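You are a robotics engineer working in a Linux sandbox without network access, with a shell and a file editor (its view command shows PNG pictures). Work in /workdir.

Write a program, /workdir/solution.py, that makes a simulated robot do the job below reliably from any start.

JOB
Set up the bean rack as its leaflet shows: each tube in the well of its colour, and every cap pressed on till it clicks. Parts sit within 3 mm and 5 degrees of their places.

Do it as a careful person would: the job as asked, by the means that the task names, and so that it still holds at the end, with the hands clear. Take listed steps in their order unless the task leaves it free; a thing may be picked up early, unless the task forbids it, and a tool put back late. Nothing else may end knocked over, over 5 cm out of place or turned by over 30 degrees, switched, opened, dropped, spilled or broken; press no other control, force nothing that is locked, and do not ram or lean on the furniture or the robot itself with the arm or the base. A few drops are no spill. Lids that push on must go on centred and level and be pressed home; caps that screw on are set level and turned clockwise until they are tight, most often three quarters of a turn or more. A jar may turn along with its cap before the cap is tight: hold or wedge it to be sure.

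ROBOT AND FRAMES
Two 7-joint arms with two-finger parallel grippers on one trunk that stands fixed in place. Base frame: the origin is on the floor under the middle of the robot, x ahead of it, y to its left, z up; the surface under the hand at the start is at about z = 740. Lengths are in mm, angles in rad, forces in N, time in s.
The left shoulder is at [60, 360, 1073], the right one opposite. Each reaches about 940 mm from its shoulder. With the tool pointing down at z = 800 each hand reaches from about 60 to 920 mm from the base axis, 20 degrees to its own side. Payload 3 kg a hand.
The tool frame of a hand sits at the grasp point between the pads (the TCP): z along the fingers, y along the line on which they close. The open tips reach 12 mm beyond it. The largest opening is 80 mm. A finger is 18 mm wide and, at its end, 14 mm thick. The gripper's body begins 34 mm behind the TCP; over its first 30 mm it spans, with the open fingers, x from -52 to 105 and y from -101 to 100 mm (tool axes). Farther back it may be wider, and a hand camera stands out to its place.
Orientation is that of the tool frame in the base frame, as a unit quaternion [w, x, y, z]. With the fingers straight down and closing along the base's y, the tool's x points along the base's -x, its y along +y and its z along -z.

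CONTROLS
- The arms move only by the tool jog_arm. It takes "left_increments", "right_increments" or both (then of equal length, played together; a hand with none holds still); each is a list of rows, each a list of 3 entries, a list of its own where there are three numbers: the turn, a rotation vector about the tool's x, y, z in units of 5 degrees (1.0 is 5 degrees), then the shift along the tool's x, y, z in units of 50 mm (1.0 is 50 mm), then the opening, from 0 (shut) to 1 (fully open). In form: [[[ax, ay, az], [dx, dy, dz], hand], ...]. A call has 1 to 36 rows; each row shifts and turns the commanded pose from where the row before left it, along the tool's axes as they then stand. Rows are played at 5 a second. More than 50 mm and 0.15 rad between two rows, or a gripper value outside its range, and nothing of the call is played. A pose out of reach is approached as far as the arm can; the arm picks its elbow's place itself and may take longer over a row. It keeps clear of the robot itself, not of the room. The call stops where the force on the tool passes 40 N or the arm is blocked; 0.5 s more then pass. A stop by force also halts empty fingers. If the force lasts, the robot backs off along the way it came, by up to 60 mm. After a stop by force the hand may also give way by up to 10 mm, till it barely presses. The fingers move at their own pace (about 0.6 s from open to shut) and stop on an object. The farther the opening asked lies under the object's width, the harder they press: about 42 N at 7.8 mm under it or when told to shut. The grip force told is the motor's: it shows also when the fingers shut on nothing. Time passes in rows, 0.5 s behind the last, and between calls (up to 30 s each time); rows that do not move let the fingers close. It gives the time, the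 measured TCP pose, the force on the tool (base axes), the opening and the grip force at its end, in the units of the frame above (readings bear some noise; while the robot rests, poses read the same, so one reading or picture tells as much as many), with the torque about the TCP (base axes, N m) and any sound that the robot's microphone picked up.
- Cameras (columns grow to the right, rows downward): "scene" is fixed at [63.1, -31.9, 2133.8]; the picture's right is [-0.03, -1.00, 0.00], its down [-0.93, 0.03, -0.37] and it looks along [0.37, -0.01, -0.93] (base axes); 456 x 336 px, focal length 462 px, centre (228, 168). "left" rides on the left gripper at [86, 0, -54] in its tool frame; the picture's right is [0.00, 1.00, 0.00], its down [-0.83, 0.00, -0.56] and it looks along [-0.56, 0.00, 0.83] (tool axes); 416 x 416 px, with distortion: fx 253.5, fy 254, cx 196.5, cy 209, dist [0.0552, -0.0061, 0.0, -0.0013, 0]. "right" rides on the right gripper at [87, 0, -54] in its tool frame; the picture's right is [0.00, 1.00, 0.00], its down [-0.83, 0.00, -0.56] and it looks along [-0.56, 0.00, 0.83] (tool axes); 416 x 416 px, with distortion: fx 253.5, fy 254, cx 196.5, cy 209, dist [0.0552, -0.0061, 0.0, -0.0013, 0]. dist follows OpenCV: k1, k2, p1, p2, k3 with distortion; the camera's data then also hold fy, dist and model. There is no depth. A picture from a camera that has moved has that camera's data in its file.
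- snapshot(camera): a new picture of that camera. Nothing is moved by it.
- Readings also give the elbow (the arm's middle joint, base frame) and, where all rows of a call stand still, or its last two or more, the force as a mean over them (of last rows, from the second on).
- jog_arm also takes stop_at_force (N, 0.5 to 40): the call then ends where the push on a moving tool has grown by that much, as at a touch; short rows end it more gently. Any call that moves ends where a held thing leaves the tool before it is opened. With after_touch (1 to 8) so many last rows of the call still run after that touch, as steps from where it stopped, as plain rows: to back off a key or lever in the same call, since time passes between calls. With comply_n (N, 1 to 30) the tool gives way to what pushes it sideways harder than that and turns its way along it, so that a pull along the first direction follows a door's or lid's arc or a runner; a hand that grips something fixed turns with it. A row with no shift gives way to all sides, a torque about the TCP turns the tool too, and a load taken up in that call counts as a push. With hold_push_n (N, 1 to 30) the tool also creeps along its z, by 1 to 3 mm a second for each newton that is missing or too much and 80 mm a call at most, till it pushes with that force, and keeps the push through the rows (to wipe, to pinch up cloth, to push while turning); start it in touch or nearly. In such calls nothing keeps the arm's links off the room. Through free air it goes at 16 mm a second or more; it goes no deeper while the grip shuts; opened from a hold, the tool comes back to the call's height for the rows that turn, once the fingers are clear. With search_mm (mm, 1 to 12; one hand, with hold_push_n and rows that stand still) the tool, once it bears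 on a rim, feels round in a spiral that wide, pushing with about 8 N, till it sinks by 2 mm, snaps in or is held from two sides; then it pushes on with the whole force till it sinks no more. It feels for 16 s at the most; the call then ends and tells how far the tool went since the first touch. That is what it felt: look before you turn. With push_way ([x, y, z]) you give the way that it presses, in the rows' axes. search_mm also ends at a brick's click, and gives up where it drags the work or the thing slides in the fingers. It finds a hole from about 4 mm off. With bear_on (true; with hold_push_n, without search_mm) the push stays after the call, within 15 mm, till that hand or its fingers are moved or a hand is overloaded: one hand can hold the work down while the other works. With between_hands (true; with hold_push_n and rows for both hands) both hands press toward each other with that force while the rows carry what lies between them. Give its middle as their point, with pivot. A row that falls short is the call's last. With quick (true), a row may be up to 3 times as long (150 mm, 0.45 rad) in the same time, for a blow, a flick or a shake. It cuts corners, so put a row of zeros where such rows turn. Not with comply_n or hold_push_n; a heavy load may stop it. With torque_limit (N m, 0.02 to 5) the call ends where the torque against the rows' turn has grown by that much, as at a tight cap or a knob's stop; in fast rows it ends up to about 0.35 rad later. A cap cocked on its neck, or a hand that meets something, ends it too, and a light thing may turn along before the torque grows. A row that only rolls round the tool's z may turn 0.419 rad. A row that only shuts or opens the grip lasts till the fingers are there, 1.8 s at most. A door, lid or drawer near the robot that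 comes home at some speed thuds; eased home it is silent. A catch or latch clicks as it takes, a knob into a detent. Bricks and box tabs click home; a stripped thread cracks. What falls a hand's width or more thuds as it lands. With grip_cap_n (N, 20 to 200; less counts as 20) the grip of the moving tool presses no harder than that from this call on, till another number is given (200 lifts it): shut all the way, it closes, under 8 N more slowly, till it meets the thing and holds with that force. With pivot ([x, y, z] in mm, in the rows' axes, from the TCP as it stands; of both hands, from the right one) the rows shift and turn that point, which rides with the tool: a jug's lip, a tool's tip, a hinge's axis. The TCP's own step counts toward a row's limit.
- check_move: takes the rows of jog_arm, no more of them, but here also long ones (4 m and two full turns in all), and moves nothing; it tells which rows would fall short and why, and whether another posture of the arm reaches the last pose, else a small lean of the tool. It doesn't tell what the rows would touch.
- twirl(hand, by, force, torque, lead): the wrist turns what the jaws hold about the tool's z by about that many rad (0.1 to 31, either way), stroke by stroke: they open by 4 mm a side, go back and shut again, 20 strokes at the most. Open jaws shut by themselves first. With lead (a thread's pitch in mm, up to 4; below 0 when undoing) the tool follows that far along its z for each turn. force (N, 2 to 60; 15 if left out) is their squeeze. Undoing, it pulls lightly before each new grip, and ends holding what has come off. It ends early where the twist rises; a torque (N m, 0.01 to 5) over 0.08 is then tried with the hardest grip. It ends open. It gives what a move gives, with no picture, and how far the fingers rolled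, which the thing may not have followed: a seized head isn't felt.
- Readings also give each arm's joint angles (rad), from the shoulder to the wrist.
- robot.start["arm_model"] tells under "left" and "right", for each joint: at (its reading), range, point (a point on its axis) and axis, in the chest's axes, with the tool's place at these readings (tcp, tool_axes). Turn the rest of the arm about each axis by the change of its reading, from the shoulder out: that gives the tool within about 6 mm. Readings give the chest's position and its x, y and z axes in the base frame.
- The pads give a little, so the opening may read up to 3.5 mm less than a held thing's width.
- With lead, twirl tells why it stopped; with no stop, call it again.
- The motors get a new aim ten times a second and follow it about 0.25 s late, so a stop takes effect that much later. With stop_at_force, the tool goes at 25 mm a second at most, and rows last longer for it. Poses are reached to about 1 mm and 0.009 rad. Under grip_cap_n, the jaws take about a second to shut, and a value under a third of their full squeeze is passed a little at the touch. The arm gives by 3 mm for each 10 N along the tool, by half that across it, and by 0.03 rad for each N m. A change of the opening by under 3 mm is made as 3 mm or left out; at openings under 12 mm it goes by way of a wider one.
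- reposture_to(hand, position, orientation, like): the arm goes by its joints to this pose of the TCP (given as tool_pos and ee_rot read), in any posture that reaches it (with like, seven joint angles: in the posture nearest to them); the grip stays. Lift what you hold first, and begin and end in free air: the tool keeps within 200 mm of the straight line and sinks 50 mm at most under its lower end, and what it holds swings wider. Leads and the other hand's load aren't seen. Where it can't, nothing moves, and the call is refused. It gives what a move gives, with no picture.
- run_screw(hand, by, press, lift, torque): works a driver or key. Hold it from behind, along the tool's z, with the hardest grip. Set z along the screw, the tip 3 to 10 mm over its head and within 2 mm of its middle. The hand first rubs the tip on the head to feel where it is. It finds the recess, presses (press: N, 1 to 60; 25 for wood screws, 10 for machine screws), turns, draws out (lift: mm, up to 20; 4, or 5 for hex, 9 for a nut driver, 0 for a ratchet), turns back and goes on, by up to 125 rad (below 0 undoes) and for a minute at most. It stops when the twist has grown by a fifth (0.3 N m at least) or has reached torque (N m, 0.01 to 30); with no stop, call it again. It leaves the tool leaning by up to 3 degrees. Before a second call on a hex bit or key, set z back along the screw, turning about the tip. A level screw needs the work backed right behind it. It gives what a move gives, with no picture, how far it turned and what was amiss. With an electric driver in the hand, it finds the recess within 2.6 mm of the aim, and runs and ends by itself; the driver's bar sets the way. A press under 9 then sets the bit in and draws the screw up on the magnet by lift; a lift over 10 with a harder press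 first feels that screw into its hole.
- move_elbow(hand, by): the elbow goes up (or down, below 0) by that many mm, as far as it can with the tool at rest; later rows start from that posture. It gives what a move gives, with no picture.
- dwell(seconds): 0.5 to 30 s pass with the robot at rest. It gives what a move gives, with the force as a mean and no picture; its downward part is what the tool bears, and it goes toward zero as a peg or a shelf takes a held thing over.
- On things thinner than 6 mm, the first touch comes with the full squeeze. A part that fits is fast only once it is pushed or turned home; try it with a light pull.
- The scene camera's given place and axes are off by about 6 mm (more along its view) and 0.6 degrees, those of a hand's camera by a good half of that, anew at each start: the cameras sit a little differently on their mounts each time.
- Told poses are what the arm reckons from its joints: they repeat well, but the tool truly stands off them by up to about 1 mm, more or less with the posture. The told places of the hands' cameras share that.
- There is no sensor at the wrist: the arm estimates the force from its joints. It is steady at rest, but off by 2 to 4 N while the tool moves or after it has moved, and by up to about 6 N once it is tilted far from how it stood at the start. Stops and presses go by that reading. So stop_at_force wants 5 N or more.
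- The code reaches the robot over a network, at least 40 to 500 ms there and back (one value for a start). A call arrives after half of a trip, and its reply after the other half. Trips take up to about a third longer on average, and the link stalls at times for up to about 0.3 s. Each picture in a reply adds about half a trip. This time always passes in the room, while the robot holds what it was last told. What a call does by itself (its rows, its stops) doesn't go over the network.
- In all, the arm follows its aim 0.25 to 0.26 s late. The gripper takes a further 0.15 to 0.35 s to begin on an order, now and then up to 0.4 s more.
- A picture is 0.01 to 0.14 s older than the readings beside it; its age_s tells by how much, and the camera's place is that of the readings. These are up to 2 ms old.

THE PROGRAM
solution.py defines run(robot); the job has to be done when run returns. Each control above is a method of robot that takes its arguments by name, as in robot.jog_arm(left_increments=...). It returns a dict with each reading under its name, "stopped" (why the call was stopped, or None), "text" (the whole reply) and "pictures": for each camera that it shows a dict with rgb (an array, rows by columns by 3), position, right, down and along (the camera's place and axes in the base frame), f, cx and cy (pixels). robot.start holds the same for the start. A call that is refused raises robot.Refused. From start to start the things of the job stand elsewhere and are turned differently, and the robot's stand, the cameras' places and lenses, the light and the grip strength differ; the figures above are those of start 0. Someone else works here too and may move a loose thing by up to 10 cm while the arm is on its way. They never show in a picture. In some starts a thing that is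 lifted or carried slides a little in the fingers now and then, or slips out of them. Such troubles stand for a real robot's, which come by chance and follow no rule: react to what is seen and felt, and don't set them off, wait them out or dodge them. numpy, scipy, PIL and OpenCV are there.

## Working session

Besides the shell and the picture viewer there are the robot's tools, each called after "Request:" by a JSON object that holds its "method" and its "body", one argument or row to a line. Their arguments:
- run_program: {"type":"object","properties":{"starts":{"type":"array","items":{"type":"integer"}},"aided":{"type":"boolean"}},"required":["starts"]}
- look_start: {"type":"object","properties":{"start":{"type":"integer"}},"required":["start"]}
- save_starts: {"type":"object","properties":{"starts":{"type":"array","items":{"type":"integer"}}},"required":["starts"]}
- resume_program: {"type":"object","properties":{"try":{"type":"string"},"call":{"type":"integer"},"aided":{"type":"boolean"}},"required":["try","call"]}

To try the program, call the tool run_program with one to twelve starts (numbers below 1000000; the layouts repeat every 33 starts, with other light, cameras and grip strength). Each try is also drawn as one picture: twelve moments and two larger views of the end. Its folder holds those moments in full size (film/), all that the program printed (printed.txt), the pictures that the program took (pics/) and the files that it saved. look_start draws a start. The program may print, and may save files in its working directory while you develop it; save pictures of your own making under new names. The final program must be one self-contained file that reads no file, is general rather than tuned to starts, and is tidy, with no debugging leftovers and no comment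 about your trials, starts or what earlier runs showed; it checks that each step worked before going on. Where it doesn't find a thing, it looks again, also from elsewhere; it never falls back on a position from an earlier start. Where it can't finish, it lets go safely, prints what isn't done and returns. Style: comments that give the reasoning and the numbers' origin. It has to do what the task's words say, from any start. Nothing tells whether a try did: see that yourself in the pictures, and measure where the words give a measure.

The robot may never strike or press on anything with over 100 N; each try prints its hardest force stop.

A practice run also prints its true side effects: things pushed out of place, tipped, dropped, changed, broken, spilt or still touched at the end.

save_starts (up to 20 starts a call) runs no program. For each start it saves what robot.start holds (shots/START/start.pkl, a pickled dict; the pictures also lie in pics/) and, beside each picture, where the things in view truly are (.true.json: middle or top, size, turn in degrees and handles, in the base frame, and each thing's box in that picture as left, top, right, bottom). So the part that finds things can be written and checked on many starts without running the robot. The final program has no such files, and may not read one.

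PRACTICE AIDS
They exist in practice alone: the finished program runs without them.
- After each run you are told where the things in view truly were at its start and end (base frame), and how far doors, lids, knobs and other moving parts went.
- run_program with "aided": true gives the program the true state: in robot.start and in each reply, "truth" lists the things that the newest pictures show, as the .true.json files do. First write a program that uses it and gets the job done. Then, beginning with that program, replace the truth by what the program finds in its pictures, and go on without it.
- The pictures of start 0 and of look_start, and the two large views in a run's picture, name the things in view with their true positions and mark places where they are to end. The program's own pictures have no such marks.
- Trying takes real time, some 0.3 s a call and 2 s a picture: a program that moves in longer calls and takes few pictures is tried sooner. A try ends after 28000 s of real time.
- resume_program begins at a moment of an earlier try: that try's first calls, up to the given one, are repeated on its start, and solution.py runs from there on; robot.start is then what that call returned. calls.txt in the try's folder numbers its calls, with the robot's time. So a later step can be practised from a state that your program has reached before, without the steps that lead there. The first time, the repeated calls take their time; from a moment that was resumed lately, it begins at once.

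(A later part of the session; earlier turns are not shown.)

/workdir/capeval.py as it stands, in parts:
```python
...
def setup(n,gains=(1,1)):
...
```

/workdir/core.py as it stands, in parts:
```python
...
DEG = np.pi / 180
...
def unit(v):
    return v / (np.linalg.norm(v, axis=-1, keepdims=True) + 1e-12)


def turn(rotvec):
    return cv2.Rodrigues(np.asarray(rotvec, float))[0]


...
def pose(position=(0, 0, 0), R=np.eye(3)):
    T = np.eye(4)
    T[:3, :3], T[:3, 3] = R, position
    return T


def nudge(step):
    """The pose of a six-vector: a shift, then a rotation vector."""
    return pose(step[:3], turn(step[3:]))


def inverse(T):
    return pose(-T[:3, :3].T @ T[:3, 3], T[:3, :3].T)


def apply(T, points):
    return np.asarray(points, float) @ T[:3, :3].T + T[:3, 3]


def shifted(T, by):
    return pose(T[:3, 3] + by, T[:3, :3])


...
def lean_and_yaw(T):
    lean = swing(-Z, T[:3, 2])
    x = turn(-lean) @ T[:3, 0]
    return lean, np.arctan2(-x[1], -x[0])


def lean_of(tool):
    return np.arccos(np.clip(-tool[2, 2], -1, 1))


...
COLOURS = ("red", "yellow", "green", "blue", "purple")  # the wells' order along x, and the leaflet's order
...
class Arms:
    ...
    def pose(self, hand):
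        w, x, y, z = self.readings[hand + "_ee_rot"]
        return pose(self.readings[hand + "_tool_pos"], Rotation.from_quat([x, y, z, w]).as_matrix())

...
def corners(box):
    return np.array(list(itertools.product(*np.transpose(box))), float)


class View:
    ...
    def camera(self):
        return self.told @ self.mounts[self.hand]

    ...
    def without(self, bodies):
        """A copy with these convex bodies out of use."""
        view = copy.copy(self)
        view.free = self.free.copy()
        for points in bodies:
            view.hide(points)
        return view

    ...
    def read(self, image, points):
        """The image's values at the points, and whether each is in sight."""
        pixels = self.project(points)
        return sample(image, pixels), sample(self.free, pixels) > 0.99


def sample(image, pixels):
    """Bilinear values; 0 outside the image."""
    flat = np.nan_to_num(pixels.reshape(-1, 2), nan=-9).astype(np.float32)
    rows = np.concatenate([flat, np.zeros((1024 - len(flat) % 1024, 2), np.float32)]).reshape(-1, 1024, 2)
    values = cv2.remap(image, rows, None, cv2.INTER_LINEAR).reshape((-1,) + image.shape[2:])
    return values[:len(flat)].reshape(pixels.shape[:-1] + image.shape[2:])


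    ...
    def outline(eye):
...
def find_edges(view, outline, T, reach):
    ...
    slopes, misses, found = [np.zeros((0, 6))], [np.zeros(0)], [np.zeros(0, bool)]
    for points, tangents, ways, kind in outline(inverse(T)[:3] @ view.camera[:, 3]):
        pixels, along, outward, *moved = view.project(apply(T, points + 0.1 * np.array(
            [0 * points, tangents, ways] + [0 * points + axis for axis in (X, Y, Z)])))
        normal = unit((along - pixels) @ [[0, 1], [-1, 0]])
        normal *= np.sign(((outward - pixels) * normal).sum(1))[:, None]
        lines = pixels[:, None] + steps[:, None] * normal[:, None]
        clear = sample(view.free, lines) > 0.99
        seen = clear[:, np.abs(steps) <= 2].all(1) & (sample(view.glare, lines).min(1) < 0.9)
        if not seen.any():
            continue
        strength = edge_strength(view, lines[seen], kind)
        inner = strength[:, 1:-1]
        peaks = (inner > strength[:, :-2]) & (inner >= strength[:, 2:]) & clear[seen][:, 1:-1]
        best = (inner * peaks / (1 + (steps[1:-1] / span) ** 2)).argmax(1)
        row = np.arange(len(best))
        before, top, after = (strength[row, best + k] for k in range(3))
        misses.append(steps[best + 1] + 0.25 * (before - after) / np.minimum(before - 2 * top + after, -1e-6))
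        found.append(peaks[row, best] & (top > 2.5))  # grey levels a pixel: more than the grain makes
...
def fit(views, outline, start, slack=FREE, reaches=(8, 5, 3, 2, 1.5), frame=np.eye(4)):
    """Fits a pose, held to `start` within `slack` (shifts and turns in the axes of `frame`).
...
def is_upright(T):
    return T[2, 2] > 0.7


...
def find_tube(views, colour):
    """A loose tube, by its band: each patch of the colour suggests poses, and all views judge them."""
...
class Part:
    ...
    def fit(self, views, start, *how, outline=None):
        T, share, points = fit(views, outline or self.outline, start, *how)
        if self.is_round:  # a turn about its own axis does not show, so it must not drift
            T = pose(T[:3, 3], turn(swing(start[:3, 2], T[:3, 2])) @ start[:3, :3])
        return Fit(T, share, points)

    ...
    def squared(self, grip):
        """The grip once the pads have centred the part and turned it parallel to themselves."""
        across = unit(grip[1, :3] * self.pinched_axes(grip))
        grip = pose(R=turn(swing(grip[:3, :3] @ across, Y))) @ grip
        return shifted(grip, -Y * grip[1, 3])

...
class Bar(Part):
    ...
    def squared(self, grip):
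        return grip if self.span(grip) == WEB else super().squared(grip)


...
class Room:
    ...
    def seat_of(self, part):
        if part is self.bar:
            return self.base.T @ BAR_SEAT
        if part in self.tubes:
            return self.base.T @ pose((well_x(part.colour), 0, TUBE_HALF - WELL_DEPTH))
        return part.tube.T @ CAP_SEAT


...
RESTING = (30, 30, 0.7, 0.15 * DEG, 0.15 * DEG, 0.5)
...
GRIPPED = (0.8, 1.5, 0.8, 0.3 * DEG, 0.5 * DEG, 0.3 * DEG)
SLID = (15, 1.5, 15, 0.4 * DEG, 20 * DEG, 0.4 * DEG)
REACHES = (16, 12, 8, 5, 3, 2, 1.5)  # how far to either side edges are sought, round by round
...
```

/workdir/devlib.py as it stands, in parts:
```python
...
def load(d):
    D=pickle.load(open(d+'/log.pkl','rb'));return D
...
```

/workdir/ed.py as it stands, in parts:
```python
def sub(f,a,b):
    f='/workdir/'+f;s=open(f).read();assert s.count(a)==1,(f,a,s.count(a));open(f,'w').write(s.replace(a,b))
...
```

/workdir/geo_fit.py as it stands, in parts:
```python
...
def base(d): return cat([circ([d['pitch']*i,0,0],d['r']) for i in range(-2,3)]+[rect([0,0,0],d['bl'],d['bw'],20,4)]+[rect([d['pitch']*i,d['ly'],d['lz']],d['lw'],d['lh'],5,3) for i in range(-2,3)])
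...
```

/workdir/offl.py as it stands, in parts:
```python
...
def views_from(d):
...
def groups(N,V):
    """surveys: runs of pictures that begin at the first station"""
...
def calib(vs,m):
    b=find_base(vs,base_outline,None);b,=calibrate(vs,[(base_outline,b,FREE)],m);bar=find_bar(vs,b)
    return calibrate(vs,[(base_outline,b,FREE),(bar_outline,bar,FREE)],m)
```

View /workdir/runs/033_start1044/film.png

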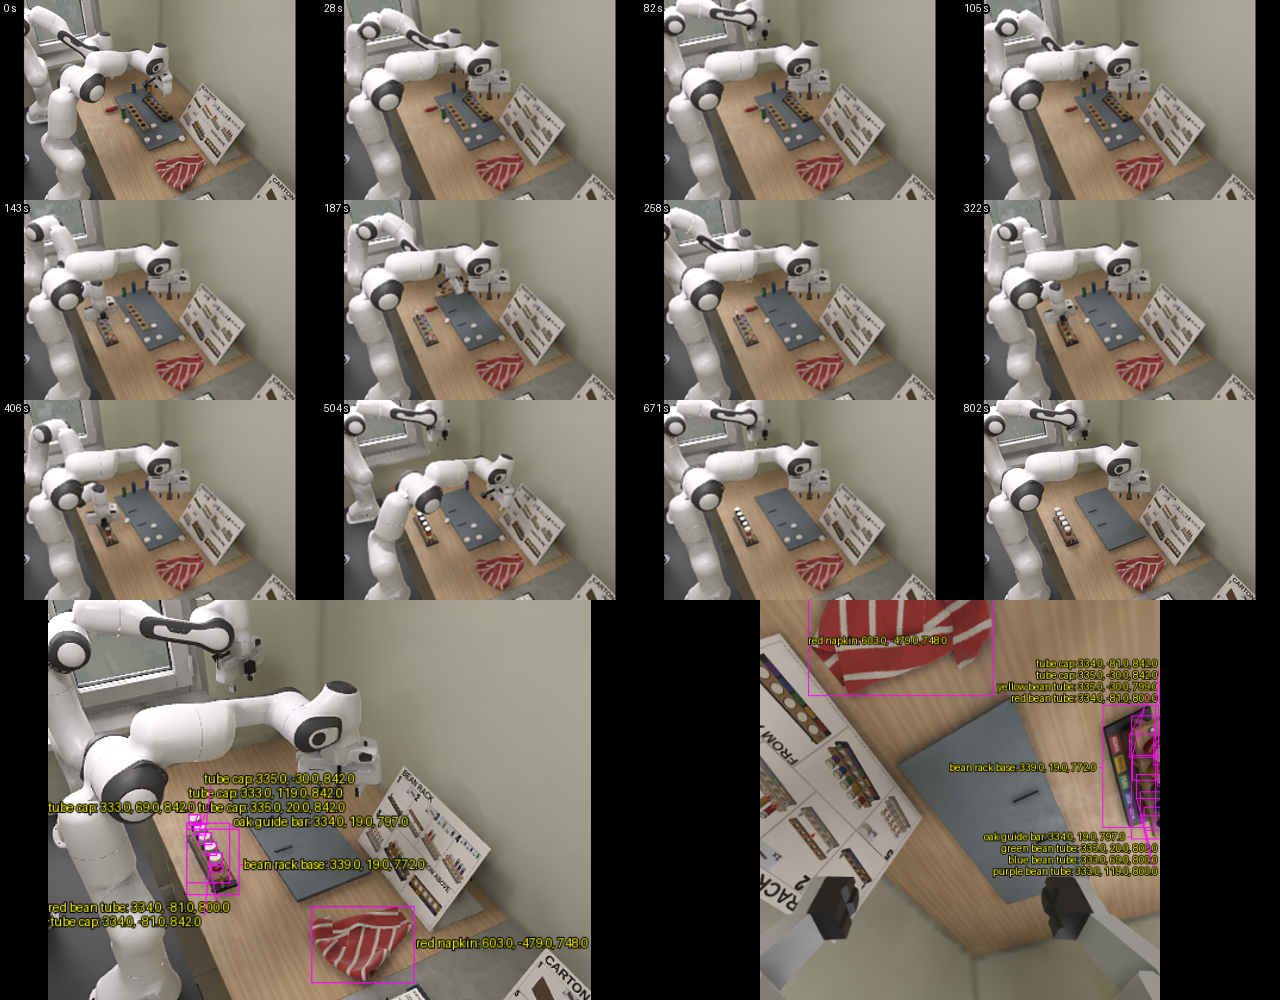

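```bash
cd /workdir && cat > t54.py <<'EOF'
from offl import *
import traceback
N,V,get,m=views_from('runs/033_start1044');G=groups(N,V)
print(N[:40]);print(G)
vs=[get(n) for n in G[0][0]];b,bar=calib(vs,m)
print(b[:3,3],bar[:3,3])
ims=[]
for n in (78,80,87,91):
    v=get(n,46 if n>80 else 80);print(n,v.hand,v.tool[:3,3],np.degrees(lean_and_yaw(v.tool)[1]),np.degrees(lean_of(v.tool)));ims.append(v.rgb[...,::-1].astype(np.uint8))
cv2.imwrite('m.png',np.hstack(ims))
pickle.dump((m,b,bar),open('m1044.pkl','wb'))
EOF
OMP_NUM_THREADS=1 python3 t54.py
```

```text
[4, 6, 9, 11, 14, 16, 19, 23, 25, 28, 30, 33, 35, 38, 42, 50, 58, 61, 71, 78, 80, 87, 91, 93, 96, 98, 100, 103, 105, 109, 111, 113, 116, 118, 120, 123, 125, 127, 131, 133]
[[[4, 6, 9, 11, 14, 16, 19, 23, 25, 28, 30, 33, 35, 38], []], [[91, 93, 96, 98, 100, 103, 105, 109, 111, 113, 116, 118, 120, 123], [131, 133, 135, 138, 141, 143, 146, 148]], [[243, 245, 248, 250, 252, 254, 256, 259, 262, 264, 266, 268, 270, 272], [280, 282, 284, 286, 291, 293, 295, 297]]]
[715.4  38.9 774.1] [563.4  22.2 773.8]
78 left [333.   19.2 838.9] -89.46879583074751 0.29410740436015403
80 left [564.   47.2 858.9] -89.5528453996037 0.4896067263307044
87 left [333.   44.  850.1] -89.49099999919433 0.23158400704049165
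91 left [ 419.5  230.9 1079.1] -0.2077996137043237 10.002997716315813
```

View /workdir/m.png

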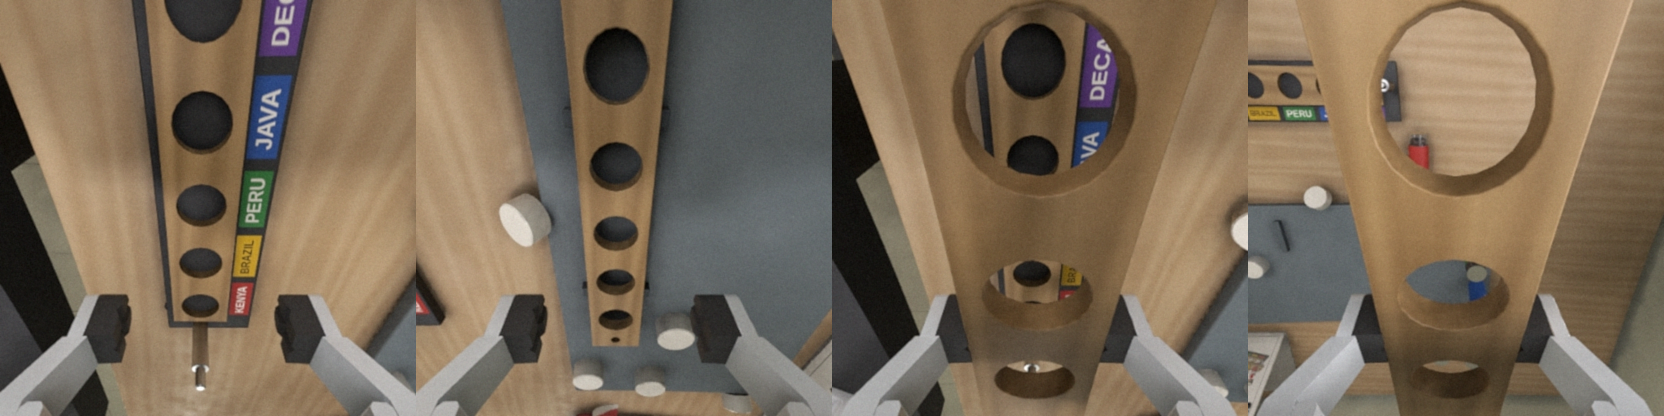

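```bash
cd /workdir && cat > t55.py <<'EOF'
from offl import *
N,V,get,m=views_from('runs/033_start1044')
mm,b,bar=pickle.load(open('m1044.pkl','rb'));m.update(mm)
v0=get(80);v=get(87,44)
part=Bar('bar');T=part.fit([v0],bar,RESTING,REACHES[2:]).T
print(T[:3,3])
grip0=inverse(shifted(v0.tool,Z*(T[2,3]-3-v0.tool[2,3])))@T
grip0=part.squared(grip0);print(grip0)
rng=np.random.default_rng(0);bad=0;n=0
_fe=core.find_edges
def fe(view,outline,T,reach):
    r=_fe(view,outline,T,reach)
    if not np.isfinite(r[0]).all():
        pts=np.vstack([p[0] for p in outline(inverse(T)[:3]@view.camera[:,3])]);loc=apply(inverse(view.camera)@T,pts)
        print('NaN slopes; depth of points near 10 mm:',np.round(loc[np.abs(loc[:,2]-10)<0.15],2).tolist());raise ValueError
    return r
core.find_edges=fe
for k in range(12):
    g=nudge(rng.normal(size=6)*[.5,.2,.5,.002,.004,.002])@grip0
    for angle, along, across in itertools.product((0, -10, 10, -20, 20), (0, 6, 12, 18, -6), (0, -7, 7)):
        start=v.tool@pose((across,0,along),turn(Y*angle*DEG))@g;n+=1
        try: r=part.fit([v],start,SLID,REACHES[3:],v.tool)
        except ValueError: bad+=1;print(angle,along,across)
    u=part.fit([v],v.tool@g,GRIPPED,REACHES[4:],v.tool);print(k,round(u.share,2),u.points,end='; ')
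print(bad,n)
EOF
OMP_NUM_THREADS=1 python3 t55.py
```

```text
[563.4  21.2 773.7]
[[  1.  -0.   0. -26.]
 [ -0.  -1.   0.   0.]
 [  0.  -0.  -1.  -3.]
 [  0.   0.   0.   1.]]
0 0.3 70; 1 0.37 70; 2 0.4 70; 3 0.3 70; 4 0.39 70; 5 0.36 70; 6 0.31 70; NaN slopes; depth of points near 10 mm: [[-0.6, -0.43, 10.06], [4.32, -0.49, 10.07]]
20 -6 -7
7 0.21 70; 8 0.24 70; 9 0.3 70; 10 0.2 70; 11 0.24 70; 1 900
```

```bash
cd /workdir && cat ed.py; cat mkset.py; cat capeval.py; ls capset | head -5; ls capset | wc -l; cat truth.py
```

```text
def sub(f,a,b):
    f='/workdir/'+f;s=open(f).read();assert s.count(a)==1,(f,a,s.count(a));open(f,'w').write(s.replace(a,b))
def between(f,a,b,new):
    f='/workdir/'+f;s=open(f).read();assert s.count(a)==1,(f,a,s.count(a));i=s.index(a);j=s.index(b,i) if b else len(s);open(f,'w').write(s[:i]+new+s[j:])
A,B,C,D,E,F,G=['src/'+n+'.py' for n in 'a_head b_arms c_vision d_find e_room f_plan g_job'.split()]
from devlib import *
S=[]
for d in sorted(glob.glob('runs/0[12]*_start*')):
    try: L=load(d)['log']
    except Exception: continue
    if int(d[5:8])<16 or not L or not L[0].get('truth'): continue
    i=0;k=0
    while i<len(L):
        if L[i]['tag']!='tour': i+=1;continue
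        j=i
        while j<len(L) and L[j]['tag']=='tour': j+=1
        if j-i>=12 and j<len(L):
            idx=[n for n in range(i,j) if L[n]['tool'][2,3]>980][:22 if j-i>=22 else 14]
            caps={}
            for n in idx:
                for t in L[n]['truth']:
                    if 'cap' in t['name']: caps[(t['name'],)+tuple(np.round(np.array(t['centre'])/8))]=t
            S.append(dict(d=d,k=k,views=[{a:L[n][a] for a in('hand','picture','tool','gap')} for n in idx],mounts=L[j]['mounts'],parts=L[j]['parts'],caps=list(caps.values())));k+=1
        i=j
print(len(S),sum(s['k']==0 for s in S));print(S[0]['caps'][:2])
import collections;print(collections.Counter(s['d'][5:8] for s in S))
pickle.dump(S,open('capset.pkl','wb'))
from devlib import *
import multiprocessing as mp,os
cv2.setNumThreads(1)
def setup(n,gains=(1,1)):
    s=pickle.load(open(f'capset/{n:03}.pkl','rb'));vs=[]
    for l in s['views']:
        p=dict(l['picture']);g=gains[HANDS.index(l['hand'])];rgb=cv2.imdecode(p['rgb'],1).astype(np.float32)
        p['rgb']=np.clip(rgb*g,0,255).astype(np.uint8);vs.append(View(p,l['hand'],l['tool'],l['gap'],s['mounts']))
    r=room_of(s)
    for c in r.caps:
        if not c.seated: c.T=None
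    if 'board' not in s:
        v0=[mk(dict(l,mounts=s['mounts'])) for l in s['views']];s['board']=find_board(v0);s['leaflet']=None if s['board'] is None else find_leaflet(v0,s['board'])
        pickle.dump(s,open(f'capset/{n:03}.pkl','wb'))
    r.board,r.leaflet=s['board'],s['leaflet']
    return s,vs,r
def loose(s):
    out=[]
    for t in s['caps']:
        if 700<t['centre'][2]<800 and all(np.linalg.norm(np.subtract(t['centre'],u['centre']))>15 for u in out): out.append(t)
    return out
def call(vs,r):
    return core.find_caps(vs,r,sum(not c.seated and not c.hand for c in r.caps))
    solids=r.solids()[4:];return find_caps(vs,r.board,lambda spot:min(x.distance(spot) for x in solids)<7)
def one(a):
    n,gains=a;s,vs,r=setup(n,gains)
    if r.board is None or r.base.T is None: return n,None
    t=time.process_time();caps=call(vs,r);t=time.process_time()-t
    tr=loose(s);res=[];used=set();want=sum(not c.seated and not c.hand for c in r.caps)
    for t_ in tr:
        d=[np.linalg.norm(T[:3,3]-t_['centre']) for T in caps];k=int(np.argmin(d)) if d else None
        if k is None or d[k]>12: res.append(('miss',t_['centre'],t_['tilt']));continue
        used.add(k);tilt=np.degrees(np.arccos(np.clip(caps[k][2,2],-1,1)))
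        if k>=want: res.append(('late',t_['centre'],t_['tilt']))
        elif d[k]>4.5 or abs(tilt-t_['tilt'])>20: res.append(('off',t_['centre'],t_['tilt'],round(d[k],1),round(tilt)))
    res+=[('false' if k<want else 'extra',T[:3,3].round().tolist(),round(T[2,2],1)) for k,T in enumerate(caps) if k not in used]
    return n,(s['d'][5:],s['k'],len(tr),res,t)
if __name__=='__main__':
    gains=tuple(map(float,sys.argv[1].split(',')));sel=sys.argv[2];tag=sys.argv[3]
    N=len(glob.glob('capset/*.pkl'));ns=range(N) if sel=='all' else range(0,N,int(sel[1:])) if sel[0]=='s' else list(map(int,sel.split(',')))
    with mp.Pool(2) as P: R=dict(P.map(one,[(n,gains) for n in ns],chunksize=1))
    pickle.dump(R,open(f'ce_{tag}.pkl','wb'));import collections
    ok=[v for v in R.values() if v];print('surveys',len(ok),'caps',sum(v[2] for v in ok),dict(collections.Counter(x[0] for v in ok for x in v[3])),'cpu',round(np.mean([v[4] for v in ok]),1))
    if len(sys.argv)>4:
        seen=set()
        for n,v in R.items():
            for x in (v[3] if v else []):
                key=(v[0],x[0],tuple(np.round(np.array(x[1])/15)))
                if key not in seen and x[0]!='extra': print(n,v[0],v[1],*x)
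                seen.add(key)
000.pkl
001.pkl
002.pkl
003.pkl
004.pkl
241
import json,glob,pickle
def truth(s):
    T=[]
    for c in('scene','left','right'):
        for t in json.load(open(f'shots/{s}/pics/000_{c}.true.json'))['things']:
            if not any(u['name']==t['name'] and u['centre']==t['centre'] for u in T): T.append(t)
    return T
if __name__=='__main__':
  import sys
  for s in range(int(sys.argv[1]),int(sys.argv[2])):
    T=truth(s); d=pickle.load(open(f'shots/{s}/start.pkl','rb'))
    o=[]
    for t in T:
        n=t['name'].replace(' bean tube','').replace('bean rack ','').replace('oak guide ','').replace('tube ','').replace('rack parts ','')
        c=t['centre']
        o.append(f"{n}({c[0]:.0f},{c[1]:.0f},{c[2]:.0f}"+(f" y{t['yaw']:.0f}" if 'yaw' in t and (t.get('tilt') not in(0,180) or n in('base','bar','board','leaflet')) else '')+(f" T{t['tilt']}" if t.get('tilt') else '')+')')
    print(s,' '.join(o))
```

```bash
cd /workdir && cat src/f_plan.py
```

```text
# ---------------------------------------------------------------- planning
# Costs only rank choices. A unit is about what 25 degrees of lean, a tight opening or 12 s more of travel are worth.

HOVER = 90.0     # from this far back, the point between the pads' way lies in the middle of the picture
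TRAVEL = 10.0    # clearance on the way: the arm cuts corners a little
SPARES = np.array([12, 7])  # how much wider than a part the fingers open, if there is room and if there is not
SEATING_LEAN, MOST_LEAN = 32 * DEG, 52 * DEG  # of the hand: at the rack, where it has to feel well, and anywhere
BALL = np.array([[0, 0, 0, 75.0]])  # encloses the arm round its elbow, forearm and wrist joints
# Here the upper arm stands upright, so the joints can go back to their usual angles with the elbow at rest.
PARK = {hand: tool_pose((605, 330 * SIDE[hand], 1170), -60 * DEG * SIDE[hand]) for hand in HANDS}
ARM_ROOT = {hand: np.array([60, 360 * SIDE[hand]]) for hand in HANDS}  # the shoulders, seen from above
MEETINGS = [(490, 0, z) for z in (880, 930, 980)]  # where a part changes hands: low, in case it falls
RACK = np.array([(-143, -46, -BASE_HEIGHT), (143, 46, 90)])  # the room that it takes up, whichever way it faces

State = namedtuple("State", "tool joints")
Move = namedtuple("Move", "cost hand tool opening route end stroke", defaults=[None])  # the route ends short of `tool`
Site = namedtuple("Site", "cost T on_it blocking")  # blocking: the parts on it, and tall ones on the way to it


def backed(tool):
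    return tool @ pose(-Z * HOVER)


def bare(points):
    """A skin without thickness."""
    return np.c_[points, np.zeros(len(points))]


def awkwardness(hand, tool):
    """A cheap guess of how badly the pose suits the arm, whose last joint is midway with the camera 45 degrees out."""
    _, yaw = lean_and_yaw(tool)
    x, y = tool[:2, 3] - ARM_ROOT[hand]
    natural = np.arctan2(y, x) - 45 * DEG * SIDE[hand]
    return (wrapped(yaw - natural) / (130 * DEG)) ** 2 + max(0, -SIDE[hand] * tool[1, 3] / 100)


def has_room(hand, tool):
    """Whether the pose is far enough from the other arm, which is parked."""
    return SIDE[hand] * tool[1, 3] > -170


def crowding(room):
    return 2 * ramp(room, 8, 0) ** 2


def cheapest(options, work_out, enough=4):
    """The best result of work_out(*option) over options that begin with a lower bound of its cost."""
    results = []
    for option in sorted(options, key=lambda option: option[0]):
        if len(results) == enough or any(result.cost <= option[0] for result in results):
            break
        results += filter(None, [work_out(*option)])
    return min(results, key=lambda result: result.cost, default=None)


def second_holds(part, grip):
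    """(cost, pose in the holding tool's frame) of the ways for the other hand to take a part by its upper end."""
    holder = [Solid(np.eye(4), box) for box in hand_boxes(part.width)]
    for cost, grasp in part.grasps():
        if grasp[2, 2] < -np.cos(13 * DEG) and part.span(grip) == part.width:
            hold = grip @ grasp
            room = clearance(hand_skin(part.width + SPARES[0]), segment(backed(hold), hold, 30), holder)
            if room > 1:
                yield cost + crowding(room), hold


def poses_behind(part, way):
    """(cost, tool pose) of the shut fingers just short of the part, to push it this way."""
    skin, body, solids = hand_skin(0)[:, :3], part.skin(part.T), part.solids()
    tips, low, top = skin[skin[:, 2] > -20], body[:, 2].min(), body[:, 2].max()
    steps = ((part.T[:3, 3] - body) @ way).max() + np.arange(45, -20, -1.5)
    for quarter, lean, aside in itertools.product(range(4), (0, -20, 20, -35, 35, -50, 50), (0, -25, 25)):
        R = turn((np.cross(Z, way) * lean + way * aside) * DEG) @ turn(Z * quarter * np.pi / 2) @ axes(-Z, way)
        lowest = (tips @ R.T)[:, 2].min()
        for height in np.arange(low + 3, min(top - 6, low + 24), 4):  # a low push does not tip the part
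            tool = pose((*part.T[:2, 3], height - lowest), R)
            points = apply(tool, tips) - steps[:, None, None] * way
            touching = np.min([solid.distance(points).min(1) for solid in solids], 0) < 0.5
            if touching.any():
                cost = (lean / 25) ** 2 + (aside / 15) ** 2 + (height - low) / 10 + quarter % 2
                yield cost, shifted(tool, -way * (steps[touching][0] + 1.5))


@contextmanager
def imagined(part, by):
    """Lets the part count as shifted for a while."""
    true, part.T = part.T, shifted(part.T, by)
    try:
        yield
    finally:
        part.T = true


class Planner:
    """Chooses grasps and ways that keep clear of the room and within the arms' reach. The idle arm is parked."""

    def __init__(self, arms, room):
        self.arms, self.room = arms, room

    def state(self, hand):
        return State(self.arms.aim[hand], self.arms.joints(hand))

    def follow(self, hand, state, path, solids):
        """The state at the path's end, if the arm can follow it and keeps clear itself."""
        chain = self.arms.chain[hand]
        track = chain.follow(state.joints, path)
        if track is None:
            return None

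        def room(track):
            joints = [chain.forward(q)[1] for q in track]
            return clearance(BALL, [pose(p) for j in joints for p in (j[3], (j[3] + j[5]) / 2, j[5], j[6])], solids)

        least = room(track[::-3])  # an arm that is too near already may still move away
        return State(path[-1], track[-1]) if least > 0 or least > room([state.joints]) - 3 else None

    def strain(self, hand, state):
        """A cost for joints near their ends and for a nearly straight elbow."""
        low, high = self.arms.chain[hand].range.T
        return (ramp(np.minimum(state.joints - low, high - state.joints), 0.4, 0.1).sum()
                + 2 * ramp(state.joints[3], 1.0, 0.65))

    def route(self, hand, state, goal, opening, solids, load=None, grip=None):
        """The lowest clear way: straight, or up, across and down. Returns its rows and the state at its end."""
        skin, step, start = hand_skin(opening), 40, state.tool
        if load:
            skin, step = np.vstack([skin, bare(load.skin(grip))]), load.step
        if not is_clear(skin, [goal], solids):
            return None, None
        top = max(start[2, 3], goal[2, 3])
        levels = [[shifted(T, Z * (top + rise - T[2, 3])) for T in (start, goal)] for rise in range(0, 260, 20)]
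        for long_way in [False] if load is self.room.base else [False, True]:  # just its short way has been cleared
            if self.arms.chain[hand].follow(state.joints, segment(start, goal, 80, long_way)) is None:
                continue
            for a, b in [(start, goal)] + levels:
                if (is_clear(skin, [a, b], solids, TRAVEL)
                        and is_clear(skin, segment(a, b, 20, long_way), solids, TRAVEL)):
                    # A row at rest in each corner lets the arm catch up.
                    path = segment(start, a, step) + [a] + segment(a, b, step, long_way) + [b] + segment(b, goal, step)
                    end = self.follow(hand, state, path, solids)
                    if end and is_clear(skin, segment(b, goal, 15), solids):
                        return path, end
                    break
        return None, None

    def reach(self, cost, hand, state, tool, hover, openings, solids, load=None, grip=None):
        """The move that brings the fingers straight from `hover` to `tool`, with the first opening that fits."""
        for extra, opening in enumerate(openings):
            skin = hand_skin(opening)
            if not (is_clear(skin, [tool], solids) and is_clear(skin, segment(hover, tool, 12), solids)):
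                continue
            route, end = self.route(hand, state, hover, opening, solids, load, grip)
            end = end and self.follow(hand, end, segment(hover, tool, 45), solids)
            if end is None:
                return None
            # The table, the board and the part itself are bound to be near, and are known well.
            others = [s for s in solids[2:] if s.distance(tool[:3, 3]) > 8]
            cost += extra + crowding(clearance(skin, segment(hover, tool, 30), others))
            return Move(cost + self.strain(hand, end) + len(route) / 60, hand, tool, opening, route, end)
        return None

    def put(self, part, places, hand, state, grip, most_lean=SEATING_LEAN):
        """How to bring a held part to one of the places, each a (cost, pose)."""
        solids, options = self.room.solids(without=[part]), []
        for cost, place in places:
            tool = place @ inverse(grip)
            if lean_of(tool) < most_lean:
                options.append((cost + (lean_of(tool) / (25 * DEG)) ** 2 + awkwardness(hand, tool), tool))

        def work_out(cost, tool):
            over = shifted(tool, Z * part.hover)
            return self.reach(cost, hand, state, tool, over, part.span(grip) + SPARES, solids, part, grip)

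        return cheapest(options, work_out, enough=3)

    def grasp_options(self, part, solids, spare=SPARES[1]):
        """(cost, tool pose) of the grasps that have room, the cheapest first within each width."""
        by_span = {}
        for cost, grasp in part.grasps():
            tool = part.T @ grasp
            if -tool[2, 2] > np.cos(MOST_LEAN):
                cost += (lean_of(tool) / (25 * DEG)) ** 2
                by_span.setdefault(part.span(inverse(grasp)), []).append((cost, tool))
        for span, options in by_span.items():
            yield from fitting(hand_skin(span + spare), options, solids)

    def pick(self, part, places, without=(), enough=12):
        """How to take a part, if possible so that the same hand can bring it to one of the places."""
        solids, options = self.room.solids(without), []
        for (cost, tool), hand in itertools.product(self.grasp_options(part, solids), HANDS):
            # Whether the part can be put straight in its place shows in its slant; else it has to change hands.
            askew = tool[:3, 2] @ part.T[:3, 2] > -np.cos(SEATING_LEAN)
            if has_room(hand, tool):
                options.append((cost + 6 * askew + awkwardness(hand, tool), hand, tool, askew))

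        def work_out(cost, hand, tool, askew):
            grip = inverse(tool) @ part.T
            move = self.reach(cost, hand, self.state(hand), tool, backed(tool), part.span(grip) + SPARES, solids)
            if move is None:
                return None
            skin = apply(tool, hand_skin(move.opening)[:, :3])
            extra = 5 * self.room.clutter(skin[np.argsort(skin[:, 2])[:200]])
            if places and (askew or not self.put(part, places, hand, move.end, grip)):
                # If it cannot be handed over either, it can at least be left at a better place.
                extra += 6 * (not askew) + 15 * (not part.is_round or next(second_holds(part, grip), None) is None)
            return move._replace(cost=move.cost + extra)

        best = cheapest(options, work_out, enough)
        if places and best and best.cost > 12:  # the nearer hand has crowded out the other, which may do better
            other = cheapest([option for option in options if option[1] != best.hand], work_out, enough)
            best = other if other and other.cost < best.cost else best
        return best

    def shove(self, part):
        """How to push a part with the shut fingers to where it can be taken: one stroke, or the first of two."""
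        room, ways = self.room, [heading(yaw) for yaw in part.shoving_yaws()]
        others, skin = room.solids(without=[part]), hand_skin(0)
        behind = lru_cache(maxsize=None)(lambda k: list(poses_behind(part, ways[k])))

        def offset(plan):
            return sum((ways[k] * length for k, length in plan), np.zeros(3))

        def longer(plan):
            """The plans with one more stroke that the part has room for. What it touches does not count for 10 mm."""
            body = bare(part.skin(shifted(part.T, offset(plan) + 4 * Z)))
            for k, way in enumerate(ways):
                for length in (25, 45, 70, 110, 160, 220):
                    farthest = part.T[:3, 3] + offset(plan) + way * (length + 40)  # it may roll on a little
                    if (abs(way @ offset(plan)) > 1 or not room.is_safe(farthest)
                            or not is_clear(body, [pose(way * mm) for mm in range(10, length + 1, 5)], others, -2)):
                        break
                    yield plan + ((k, length),)

        @lru_cache(maxsize=None)
        def last_move(plan):
            before, stroke = offset(plan[:-1]), offset(plan[-1:])
            ends = [(cost, shifted(tool, before + stroke)) for cost, tool in behind(plan[-1][0])]
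            with imagined(part, before):
                solids = room.solids()

            def move_to(cost, hand, end):
                tool = shifted(end, -stroke)
                path = segment(tool, end, 10) + segment(end, backed(end), 15)
                move = is_clear(skin, path, others) and self.reach(
                    cost, hand, self.state(hand), tool, backed(tool), [0], solids)
                return move._replace(stroke=stroke) if move and self.follow(hand, move.end, path, others) else None

            options = [(cost + awkwardness(hand, end), hand, end) for cost, end in fitting(skin, ends, others)
                       for hand in HANDS if has_room(hand, end) and has_room(hand, shifted(end, -stroke))]
            return cheapest(options, move_to, enough=2)

        def work_out(cost, plan):
            with imagined(part, offset(plan)):
                pick = self.pick(part, None, enough=1)
            return last_move(plan[:1])._replace(cost=cost + pick.cost) if pick and last_move(plan) else None

        def best_of(plans):
            return cheapest([(np.linalg.norm(offset(plan)) / 60, plan) for plan in plans], work_out)

        singles = list(longer(()))
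        doubles = (double for single in singles if last_move(single) for double in longer(single))
        return best_of(singles) or best_of(doubles)

    def handover(self, part, places, meeting):
        """The giver's route to the meeting, and the taker's move to hold the part from its upper end."""
        giver, taker, solids = part.hand, OTHER[part.hand], self.room.solids()
        giver_boxes, holds = hand_boxes(part.width), list(second_holds(part, part.grip))
        offers = [tool_pose(meeting, -SIDE[giver] * (90 + swivel) * DEG, -lean * DEG) @ pose(R=turn(Z * roll * DEG))
                  for swivel in (0, -20, 20) for lean in range(15, 106, 15) for roll in range(0, 360, 30)]
        options = []
        for (k, offer), (cost, hold) in itertools.product(enumerate(offers), holds):
            tool = offer @ hold
            if SIDE[taker] * tool[1, 2] < 0 and tool[2, 2] < 0.3:  # the taker comes from its own side
                for hand, T in ((giver, offer), (taker, tool)):  # each had best point down, or a little forward
                    cost += (lean_of(T) / (60 * DEG)) ** 2 + 2 * T[0, 2] ** 2 - T[0, 2] + awkwardness(hand, T)
                options.append((cost, k, tool))

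        @lru_cache(maxsize=None)
        def offering(k):
            opening = part.width + SPARES[0]
            route, end = self.route(giver, self.state(giver), offers[k], opening, solids, part, part.grip)
            back = segment(offers[k], backed(offers[k]), 30)
            if end and is_clear(hand_skin(opening), back, solids, TRAVEL) and self.follow(giver, end, back, solids):
                return route, self.strain(giver, end)
            return None, 0

        def work_out(cost, k, tool):
            route, strain = offering(k)
            around = solids + [Solid(offers[k], box) for box in giver_boxes] + part.solids(offers[k] @ part.grip)
            move = route and self.reach(
                cost + strain, taker, self.state(taker), tool, backed(tool), part.width + SPARES, around)
            if move and self.put(part, places, taker, move.end, inverse(tool) @ offers[k] @ part.grip):
                return move._replace(route=(route, move.route))
            return None

        return cheapest(sorted(options, key=lambda option: option[0])[:300], work_out, enough=3)

    def way_to(self, site):
        """The room that the base passes through on its way to the site."""
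        return [Solid(T @ REVERSED, RACK) for T in segment(self.room.base.T @ REVERSED, site @ REVERSED, 30)]

    def site_cost(self, T):
        """The rack is best midway between the arms, on a bare place, and not nearer to them than their elbows fold."""
        wells = apply(T, [X * well_x(colour) for colour in COLOURS])[:, :2]
        nearest = min(np.linalg.norm(wells - ARM_ROOT[hand], axis=1).min() for hand in HANDS)
        return (T[1, 3] / 100) ** 2 + 6 * ramp(nearest, 355, 315) + 20 * self.room.clutter(Solid(T, RACK).skin(20))

    def sites(self):
        """Places for the base, the best first: on the table before the board or, at need, on the board itself."""
        room, still = self.room, [np.eye(4)]
        solids, skins, needs = room.solids(without=[room.base]), {}, {}
        for part in [part for part in room.standing() if part is not room.base]:
            skins[part] = bare(part.skin(part.T))
            count = 24 if abs(part.T[2, 2]) > 0.7 else 4  # a part that stands can be taken from all round
            if best := list(itertools.islice(self.grasp_options(part, solids, SPARES[0]), count)):
                needs[part] = carried(hand_skin(part.width + SPARES[0])[::3], [tool for _, tool in best])
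        tall = [part for part, skin in skins.items() if skin[:, 2].max() > TABLE + 55]  # higher than a lying tube
        spots = [(((y + 305) / 40) ** 2, (x, y, TABLE - BOARD))
                 for x in range(-250, 251, 25) for y in (-335, -320, -305, -290)]
        spots += [(40, (x, 50, 0)) for x in range(-125, 126, 25)]
        sites = []
        for cost, spot in spots:
            T = room.board @ pose(spot + Z * BASE_HEIGHT)
            if abs(T[1, 3]) > 200:  # the far hand would not reach all wells
                continue
            cost += self.site_cost(T)
            on_it = [part for part, skin in skins.items() if not is_clear(skin, still, [Solid(T, RACK)], 5)]
            upper = Solid(T, RACK * (1, 0.5, 1))  # the finished rack must leave room to take the other parts
            cramps = {part: 6 * ramp(upper.distance(hands).min(1).max(), 25, 0) ** 2 for part, hands in needs.items()}
            for site in T @ np.array(HALF_TURNS):
                way = self.way_to(site)
                blocking = on_it + [p for p in tall if p not in on_it and not is_clear(skins[p], still, way, 14)]
                extra = 2 * len(blocking) + sum(cramp for part, cramp in cramps.items() if part not in blocking)
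                sites.append(Site(cost + extra + angle_between(room.base.T, site), site, on_it, blocking))
        return sorted(sites, key=lambda site: site.cost)

    def spare_places(self, part, R, away_from=None):
        """Roomy places on the table or the board to leave a part, turned as near to the rotation R as it can be."""
        room = self.room
        solids, places = room.solids(without=[part]), []
        if part is not room.base and not room.base.seated:
            solids += room.reserved
        flat = part.resting(R)
        slant = rotvec(R @ flat.T)
        if not part.is_round:  # a long part finds room only along the board's sides
            flat = turn(swing(flat[:, 0], room.board[:3, 0] * np.sign(flat[:, 0] @ room.board[:3, 0]))) @ flat
        # A cap falls flat by itself from up to 63 degrees, which spares the hand from leaning so far.
        tilts = [0] + [a for a in (18, 36, 50) if isinstance(part, Cap) and a * DEG < np.linalg.norm(slant) + 0.1]
        for x, y in itertools.product(range(-300, 301, 50), (-300, -255, -210, -60, 0, 60)):
            spot = apply(room.board, (x, y, 0 if abs(y) < BOARD_HALF[1] else TABLE - BOARD))
            # The hand's body needs 110 mm round it, and both arms work best 560 mm before their shoulders.
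            crowd = ramp(min(s.distance(spot + 35 * Z) for s in solids[2:] if s.high[2] > BOARD + 12), 130, 30)
            cost = 6 * crowd + (spot[0] - 600) ** 2 / 200 ** 2 + (abs(spot[1]) - 170) ** 2 / 120 ** 2
            if away_from is not None:
                cost += 40 * ramp(np.linalg.norm(spot[:2] - away_from[:2, 3]), 190, 130)
            for yaw, tilt in itertools.product((0, 90, 180, 270), tilts):
                T = pose(spot, turn(Z * yaw * DEG) @ turn(unit(slant) * tilt * DEG) @ flat)
                skin = part.skin(T)
                rise = Z * (spot[2] - skin[:, 2].min())
                outside = np.abs(apply(inverse(room.board), skin)[:, :2]) > np.subtract(BOARD_HALF, 12)
                overhangs = spot[2] > TABLE + 8 and outside.any()
                if not overhangs and is_clear(bare(skin), [pose(rise + 17 * Z)], solids, 15):
                    places.append((cost + tilt / 12 + 20 * room.clutter(skin), shifted(T, rise)))
        return places
```

```bash
cd /workdir && python3 - <<'EOF'
from ed import *
sub(C,"""        seen = clear[:, np.abs(steps) <= 2].all(1) & (sample(view.glare, lines).min(1) < 0.9)
""","""        seen = clear[:, np.abs(steps) <= 2].all(1) & (sample(view.glare, lines).min(1) < 0.9)
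        seen &= np.isfinite(moved).all((0, 2))
""")
EOF
cat > mktube.py <<'EOF'
from devlib import *
idx={}
for n in range(241):
    s=pickle.load(open(f'capset/{n:03}.pkl','rb'));idx[(s['d'],s['k'])]=n
out={}
for d in sorted({d for d,_ in idx}):
    L=load(d)['log'];i=k=0
    while i<len(L):
        if L[i]['tag']!='tour': i+=1;continue
        j=i
        while j<len(L) and L[j]['tag']=='tour': j+=1
        if j-i>=12 and j<len(L):
            ii=[n for n in range(i,j) if L[n]['tool'][2,3]>980][:22 if j-i>=22 else 14];tb={}
            for n in ii:
                for t in L[n]['truth']:
                    if 'bean tube' in t['name']: tb[t['name'].split()[0]]=t
            if (d,k) in idx: out[idx[(d,k)]]=tb
            k+=1
        i=j
pickle.dump(out,open('tubetruth.pkl','wb'));print(len(out),out[0])
EOF
OMP_NUM_THREADS=1 python3 mktube.py | cut -c1-900
```

```text
Traceback (most recent call last):
  File "/workdir/mktube.py", line 7, in <module>
    L=load(d)['log'];i=k=0
      ~~~~^^^
  File "/workdir/devlib.py", line 13, in load
    D=pickle.load(open(d+'/log.pkl','rb'));return D
                  ~~~~^^^^^^^^^^^^^^^^^^^
FileNotFoundError: [Errno 2] No such file or directory: 'runs/028_start1012/log.pkl'
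```

```bash
cd /workdir && sed -i "s|    L=load(d)\['log'\];i=k=0|    try: L=load(d)['log'];i=k=0\n    except Exception: continue|" mktube.py && OMP_NUM_THREADS=1 python3 mktube.py | cut -c1-900
```

```text
237 {'red': {'name': 'red bean tube', 'centre': [550.0, 281.0, 804.0], 'size': [30.0, 30.0, 95.0], 'yaw': -173.0, 'tilt': 0, 'foot_top_z': [756.0, 851.0]}, 'yellow': {'name': 'yellow bean tube', 'centre': [646.0, 302.0, 803.0], 'size': [30.0, 30.0, 95.0], 'yaw': 22.0, 'tilt': 0, 'foot_top_z': [756.0, 851.0]}, 'green': {'name': 'green bean tube', 'centre': [442.0, 197.0, 755.0], 'size': [30.0, 30.0, 95.0], 'yaw': -77.0, 'tilt': 90, 'foot_top_z': [737.0, 772.0]}, 'blue': {'name': 'blue bean tube', 'centre': [720.0, 301.0, 803.0], 'size': [30.0, 30.0, 95.0], 'yaw': -91.0, 'tilt': 0, 'foot_top_z': [756.0, 851.0]}, 'purple': {'name': 'purple bean tube', 'centre': [827.0, 181.0, 755.0], 'size': [30.0, 30.0, 95.0], 'yaw': -90.0, 'tilt': 90, 'foot_top_z': [737.0, 772.0]}}
```

```bash
cd /workdir && cat > tubeeval.py <<'EOF'
from capeval import *
TT=pickle.load(open('tubetruth.pkl','rb'))
def steep(v,P): return np.degrees(np.arccos(unit(v.camera[:3,3]-P)[2]))
def one(a):
    n,mode=a
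    if n not in TT: return []
    s,vs,r=setup(n);out=[]
    for c,t in TT[n].items():
        P=np.array(t['centre']);tube=r.tubes[COLOURS.index(c)]
        if tube.hand or P[2]<700 or P[2]>815 or (r.base.T is not None and r.bar.seated and np.linalg.norm(r.seat_of(tube)[:3,3]-P)<15): continue
        use=vs
        if mode=='steep':   # only the views that look down on it
            if t['tilt'] not in(0,180): continue
            sees=[v for v in vs if v.read(v.free,P)[1]];good=[v for v in sees if steep(v,P)<24]
            if len(good)<2: continue
            use=[v for v in vs if v not in sees]+good
        if mode=='gone':    # no view shows it: whatever is found is false
            use=[v.without([apply(pose(P),corners(((-55,-55,-55),(55,55,55))))]) for v in vs]
        log=[];_b=core.best_pose
        def bp(res,least): log.extend(res);return _b(res,least)
        core.best_pose=bp;T=core.find_tube(use,c);core.best_pose=_b
        cand=[(float(np.linalg.norm(x.T[:3,3]-P)),x.share,x.points,x.T[:3,3].round().tolist(),bool(is_upright(x.T))) for x in log]
        out.append(dict(n=n,d=s['d'][5:],c=c,P=P.tolist(),tilt=t['tilt'],err=None if T is None else float(np.linalg.norm(T[:3,3]-P)),cand=cand))
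    return out
if __name__=='__main__':
    mode,sel,tag=sys.argv[1:4];ns=range(241) if sel=='all' else range(0,241,int(sel[1:])) if sel[0]=='s' else list(map(int,sel.split(',')))
    with mp.Pool(2) as P: R=sum(P.map(one,[(n,mode) for n in ns],chunksize=1),[])
    pickle.dump(R,open(f'te_{tag}.pkl','wb'))
    good=[max([c[1] for c in r['cand'] if c[0]<12],default=0) for r in R];bad=[max([c[1] for c in r['cand'] if c[0]>=40],default=0) for r in R]
    q=(0,1,5,25,50,75,95,99,100)
    print(len(R),'none',sum(r['err'] is None for r in R),'wrong',sum(r['err'] is not None and r['err']>12 for r in R))
    print('true ',np.percentile(good,q).round(2).tolist());print('false',np.percentile(bad,q).round(2).tolist())
    k=0
    for r,g,b in zip(R,good,bad):
        if (mode=='gone' and b>0.1 or mode!='gone' and (r['err'] is None or r['err']>12 or g<0.22)) and k<int(sys.argv[4]):
            k+=1;w=max(r['cand'],key=lambda c:c[1],default=None);print(r['n'],r['d'],r['c'],r['P'],r['tilt'],'err',r['err'] and round(r['err']),'true',round(g,2),'false',round(b,2),w and w[2:])
EOF
export OMP_NUM_THREADS=1; time python3 tubeeval.py all all old 30; time python3 tubeeval.py steep all olds 8
```

```text
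765 none 17 wrong 1
true  [0.01, 0.12, 0.18, 0.5, 0.61, 0.69, 0.8, 0.87, 0.92]
false [0.0, 0.0, 0.0, 0.0, 0.01, 0.07, 0.11, 0.14, 0.28]
1 016_start0 red [335.0, 121.0, 800.0] 0 err 1 true 0.18 false 0.1 (164, [336.0, 120.0, 801.0], True)
1 016_start0 yellow [334.0, 70.0, 800.0] 0 err 1 true 0.17 false 0.01 (234, [334.0, 70.0, 800.0], True)
1 016_start0 green [333.0, 21.0, 800.0] 0 err 1 true 0.16 false 0.02 (293, [333.0, 20.0, 800.0], True)
2 016_start0 red [335.0, 121.0, 800.0] 0 err 1 true 0.17 false 0.08 (162, [336.0, 120.0, 801.0], True)
2 016_start0 yellow [334.0, 70.0, 800.0] 0 err 1 true 0.16 false 0.01 (230, [335.0, 70.0, 800.0], True)
2 016_start0 green [333.0, 21.0, 800.0] 0 err 1 true 0.15 false 0.02 (298, [333.0, 20.0, 800.0], True)
3 016_start0 red [335.0, 121.0, 800.0] 0 err 1 true 0.17 false 0.09 (164, [335.0, 120.0, 801.0], True)
3 016_start0 yellow [334.0, 70.0, 800.0] 0 err 0 true 0.17 false 0.01 (225, [334.0, 70.0, 800.0], True)
3 016_start0 green [333.0, 21.0, 800.0] 0 err 1 true 0.16 false 0.02 (298, [333.0, 20.0, 800.0], True)
4 016_start0 red [335.0, 121.0, 800.0] 0 err 1 true 0.17 false 0.1 (164, [335.0, 120.0, 801.0], True)
4 016_start0 yellow [334.0, 70.0, 800.0] 0 err 1 true 0.15 false 0.01 (228, [334.0, 70.0, 800.0], True)
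4 016_start0 green [333.0, 21.0, 800.0] 0 err 1 true 0.17 false 0.02 (301, [333.0, 20.0, 800.0], True)
5 016_start0 red [335.0, 121.0, 800.0] 0 err 1 true 0.18 false 0.07 (164, [336.0, 120.0, 801.0], True)
5 016_start0 yellow [334.0, 70.0, 800.0] 0 err 0 true 0.16 false 0.01 (228, [334.0, 70.0, 800.0], True)
5 016_start0 green [333.0, 21.0, 800.0] 0 err 1 true 0.17 false 0.03 (299, [333.0, 20.0, 800.0], True)
6 016_start0 red [335.0, 121.0, 800.0] 0 err 1 true 0.16 false 0.05 (163, [335.0, 120.0, 801.0], True)
6 016_start0 yellow [334.0, 70.0, 800.0] 0 err 1 true 0.17 false 0.01 (217, [335.0, 70.0, 800.0], True)
6 016_start0 green [333.0, 21.0, 800.0] 0 err 1 true 0.16 false 0.02 (302, [333.0, 20.0, 800.0], True)
25 016_start4 red [384.0, 90.0, 800.0] 0 err 1 true 0.2 false 0.12 (315, [384.0, 90.0, 799.0], True)
25 016_start4 yellow [383.0, 41.0, 800.0] 0 err None true 0.14 false 0 (393, [383.0, 41.0, 799.0], True)
25 016_start4 green [383.0, -10.0, 800.0] 0 err None true 0.12 false 0 (419, [384.0, -10.0, 799.0], True)
25 016_start4 blue [384.0, -60.0, 800.0] 0 err None true 0.03 false 0.0 (375, [384.0, -60.0, 799.0], True)
26 016_start4 red [384.0, 90.0, 800.0] 0 err 1 true 0.2 false 0.12 (318, [384.0, 90.0, 799.0], True)
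26 016_start4 yellow [383.0, 41.0, 800.0] 0 err None true 0.15 false 0.01 (394, [383.0, 41.0, 799.0], True)
26 016_start4 green [383.0, -10.0, 800.0] 0 err None true 0.13 false 0 (423, [383.0, -10.0, 799.0], True)
26 016_start4 blue [384.0, -60.0, 800.0] 0 err None true 0.03 false 0.0 (373, [384.0, -59.0, 799.0], True)
27 016_start4 red [384.0, 90.0, 800.0] 0 err 1 true 0.2 false 0.11 (316, [384.0, 91.0, 799.0], True)
27 016_start4 yellow [383.0, 41.0, 800.0] 0 err None true 0.15 false 0.01 (397, [383.0, 41.0, 799.0], True)
27 016_start4 green [383.0, -10.0, 800.0] 0 err None true 0.12 false 0.01 (424, [383.0, -10.0, 799.0], True)
27 016_start4 blue [384.0, -60.0, 800.0] 0 err None true 0.03 false 0 (375, [384.0, -59.0, 799.0], True)
273 none 121 wrong 12
true  [0.0, 0.0, 0.0, 0.04, 0.15, 0.26, 0.35, 0.39, 0.48]
false [0.0, 0.0, 0.0, 0.03, 0.06, 0.1, 0.15, 0.18, 0.19]
0 016_start0 yellow [646.0, 302.0, 803.0] 0 err None true 0 false 0.08 (319, [679.0, 71.0, 745.0], False)
0 016_start0 blue [720.0, 301.0, 803.0] 0 err None true 0 false 0.06 (416, [678.0, -30.0, 750.0], False)
1 016_start0 blue [720.0, 301.0, 804.0] 0 err None true 0.13 false 0.02 (95, [721.0, 301.0, 804.0], True)
2 016_start0 blue [720.0, 301.0, 804.0] 0 err None true 0.14 false 0.01 (95, [721.0, 301.0, 804.0], True)
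3 016_start0 blue [720.0, 301.0, 804.0] 0 err None true 0.12 false 0.02 (96, [721.0, 301.0, 804.0], True)
4 016_start0 blue [720.0, 301.0, 804.0] 0 err None true 0.13 false 0.0 (96, [721.0, 301.0, 804.0], True)
5 016_start0 blue [720.0, 301.0, 804.0] 0 err None true 0.13 false 0.02 (98, [721.0, 301.0, 804.0], True)
6 016_start0 blue [720.0, 301.0, 804.0] 0 err None true 0.12 false 0.02 (95, [721.0, 301.0, 804.0], True)
real	4m19.912s
user	8m30.469s
sys	0m1.476s

real	1m25.048s
user	2m46.507s
sys	0m1.186s
```

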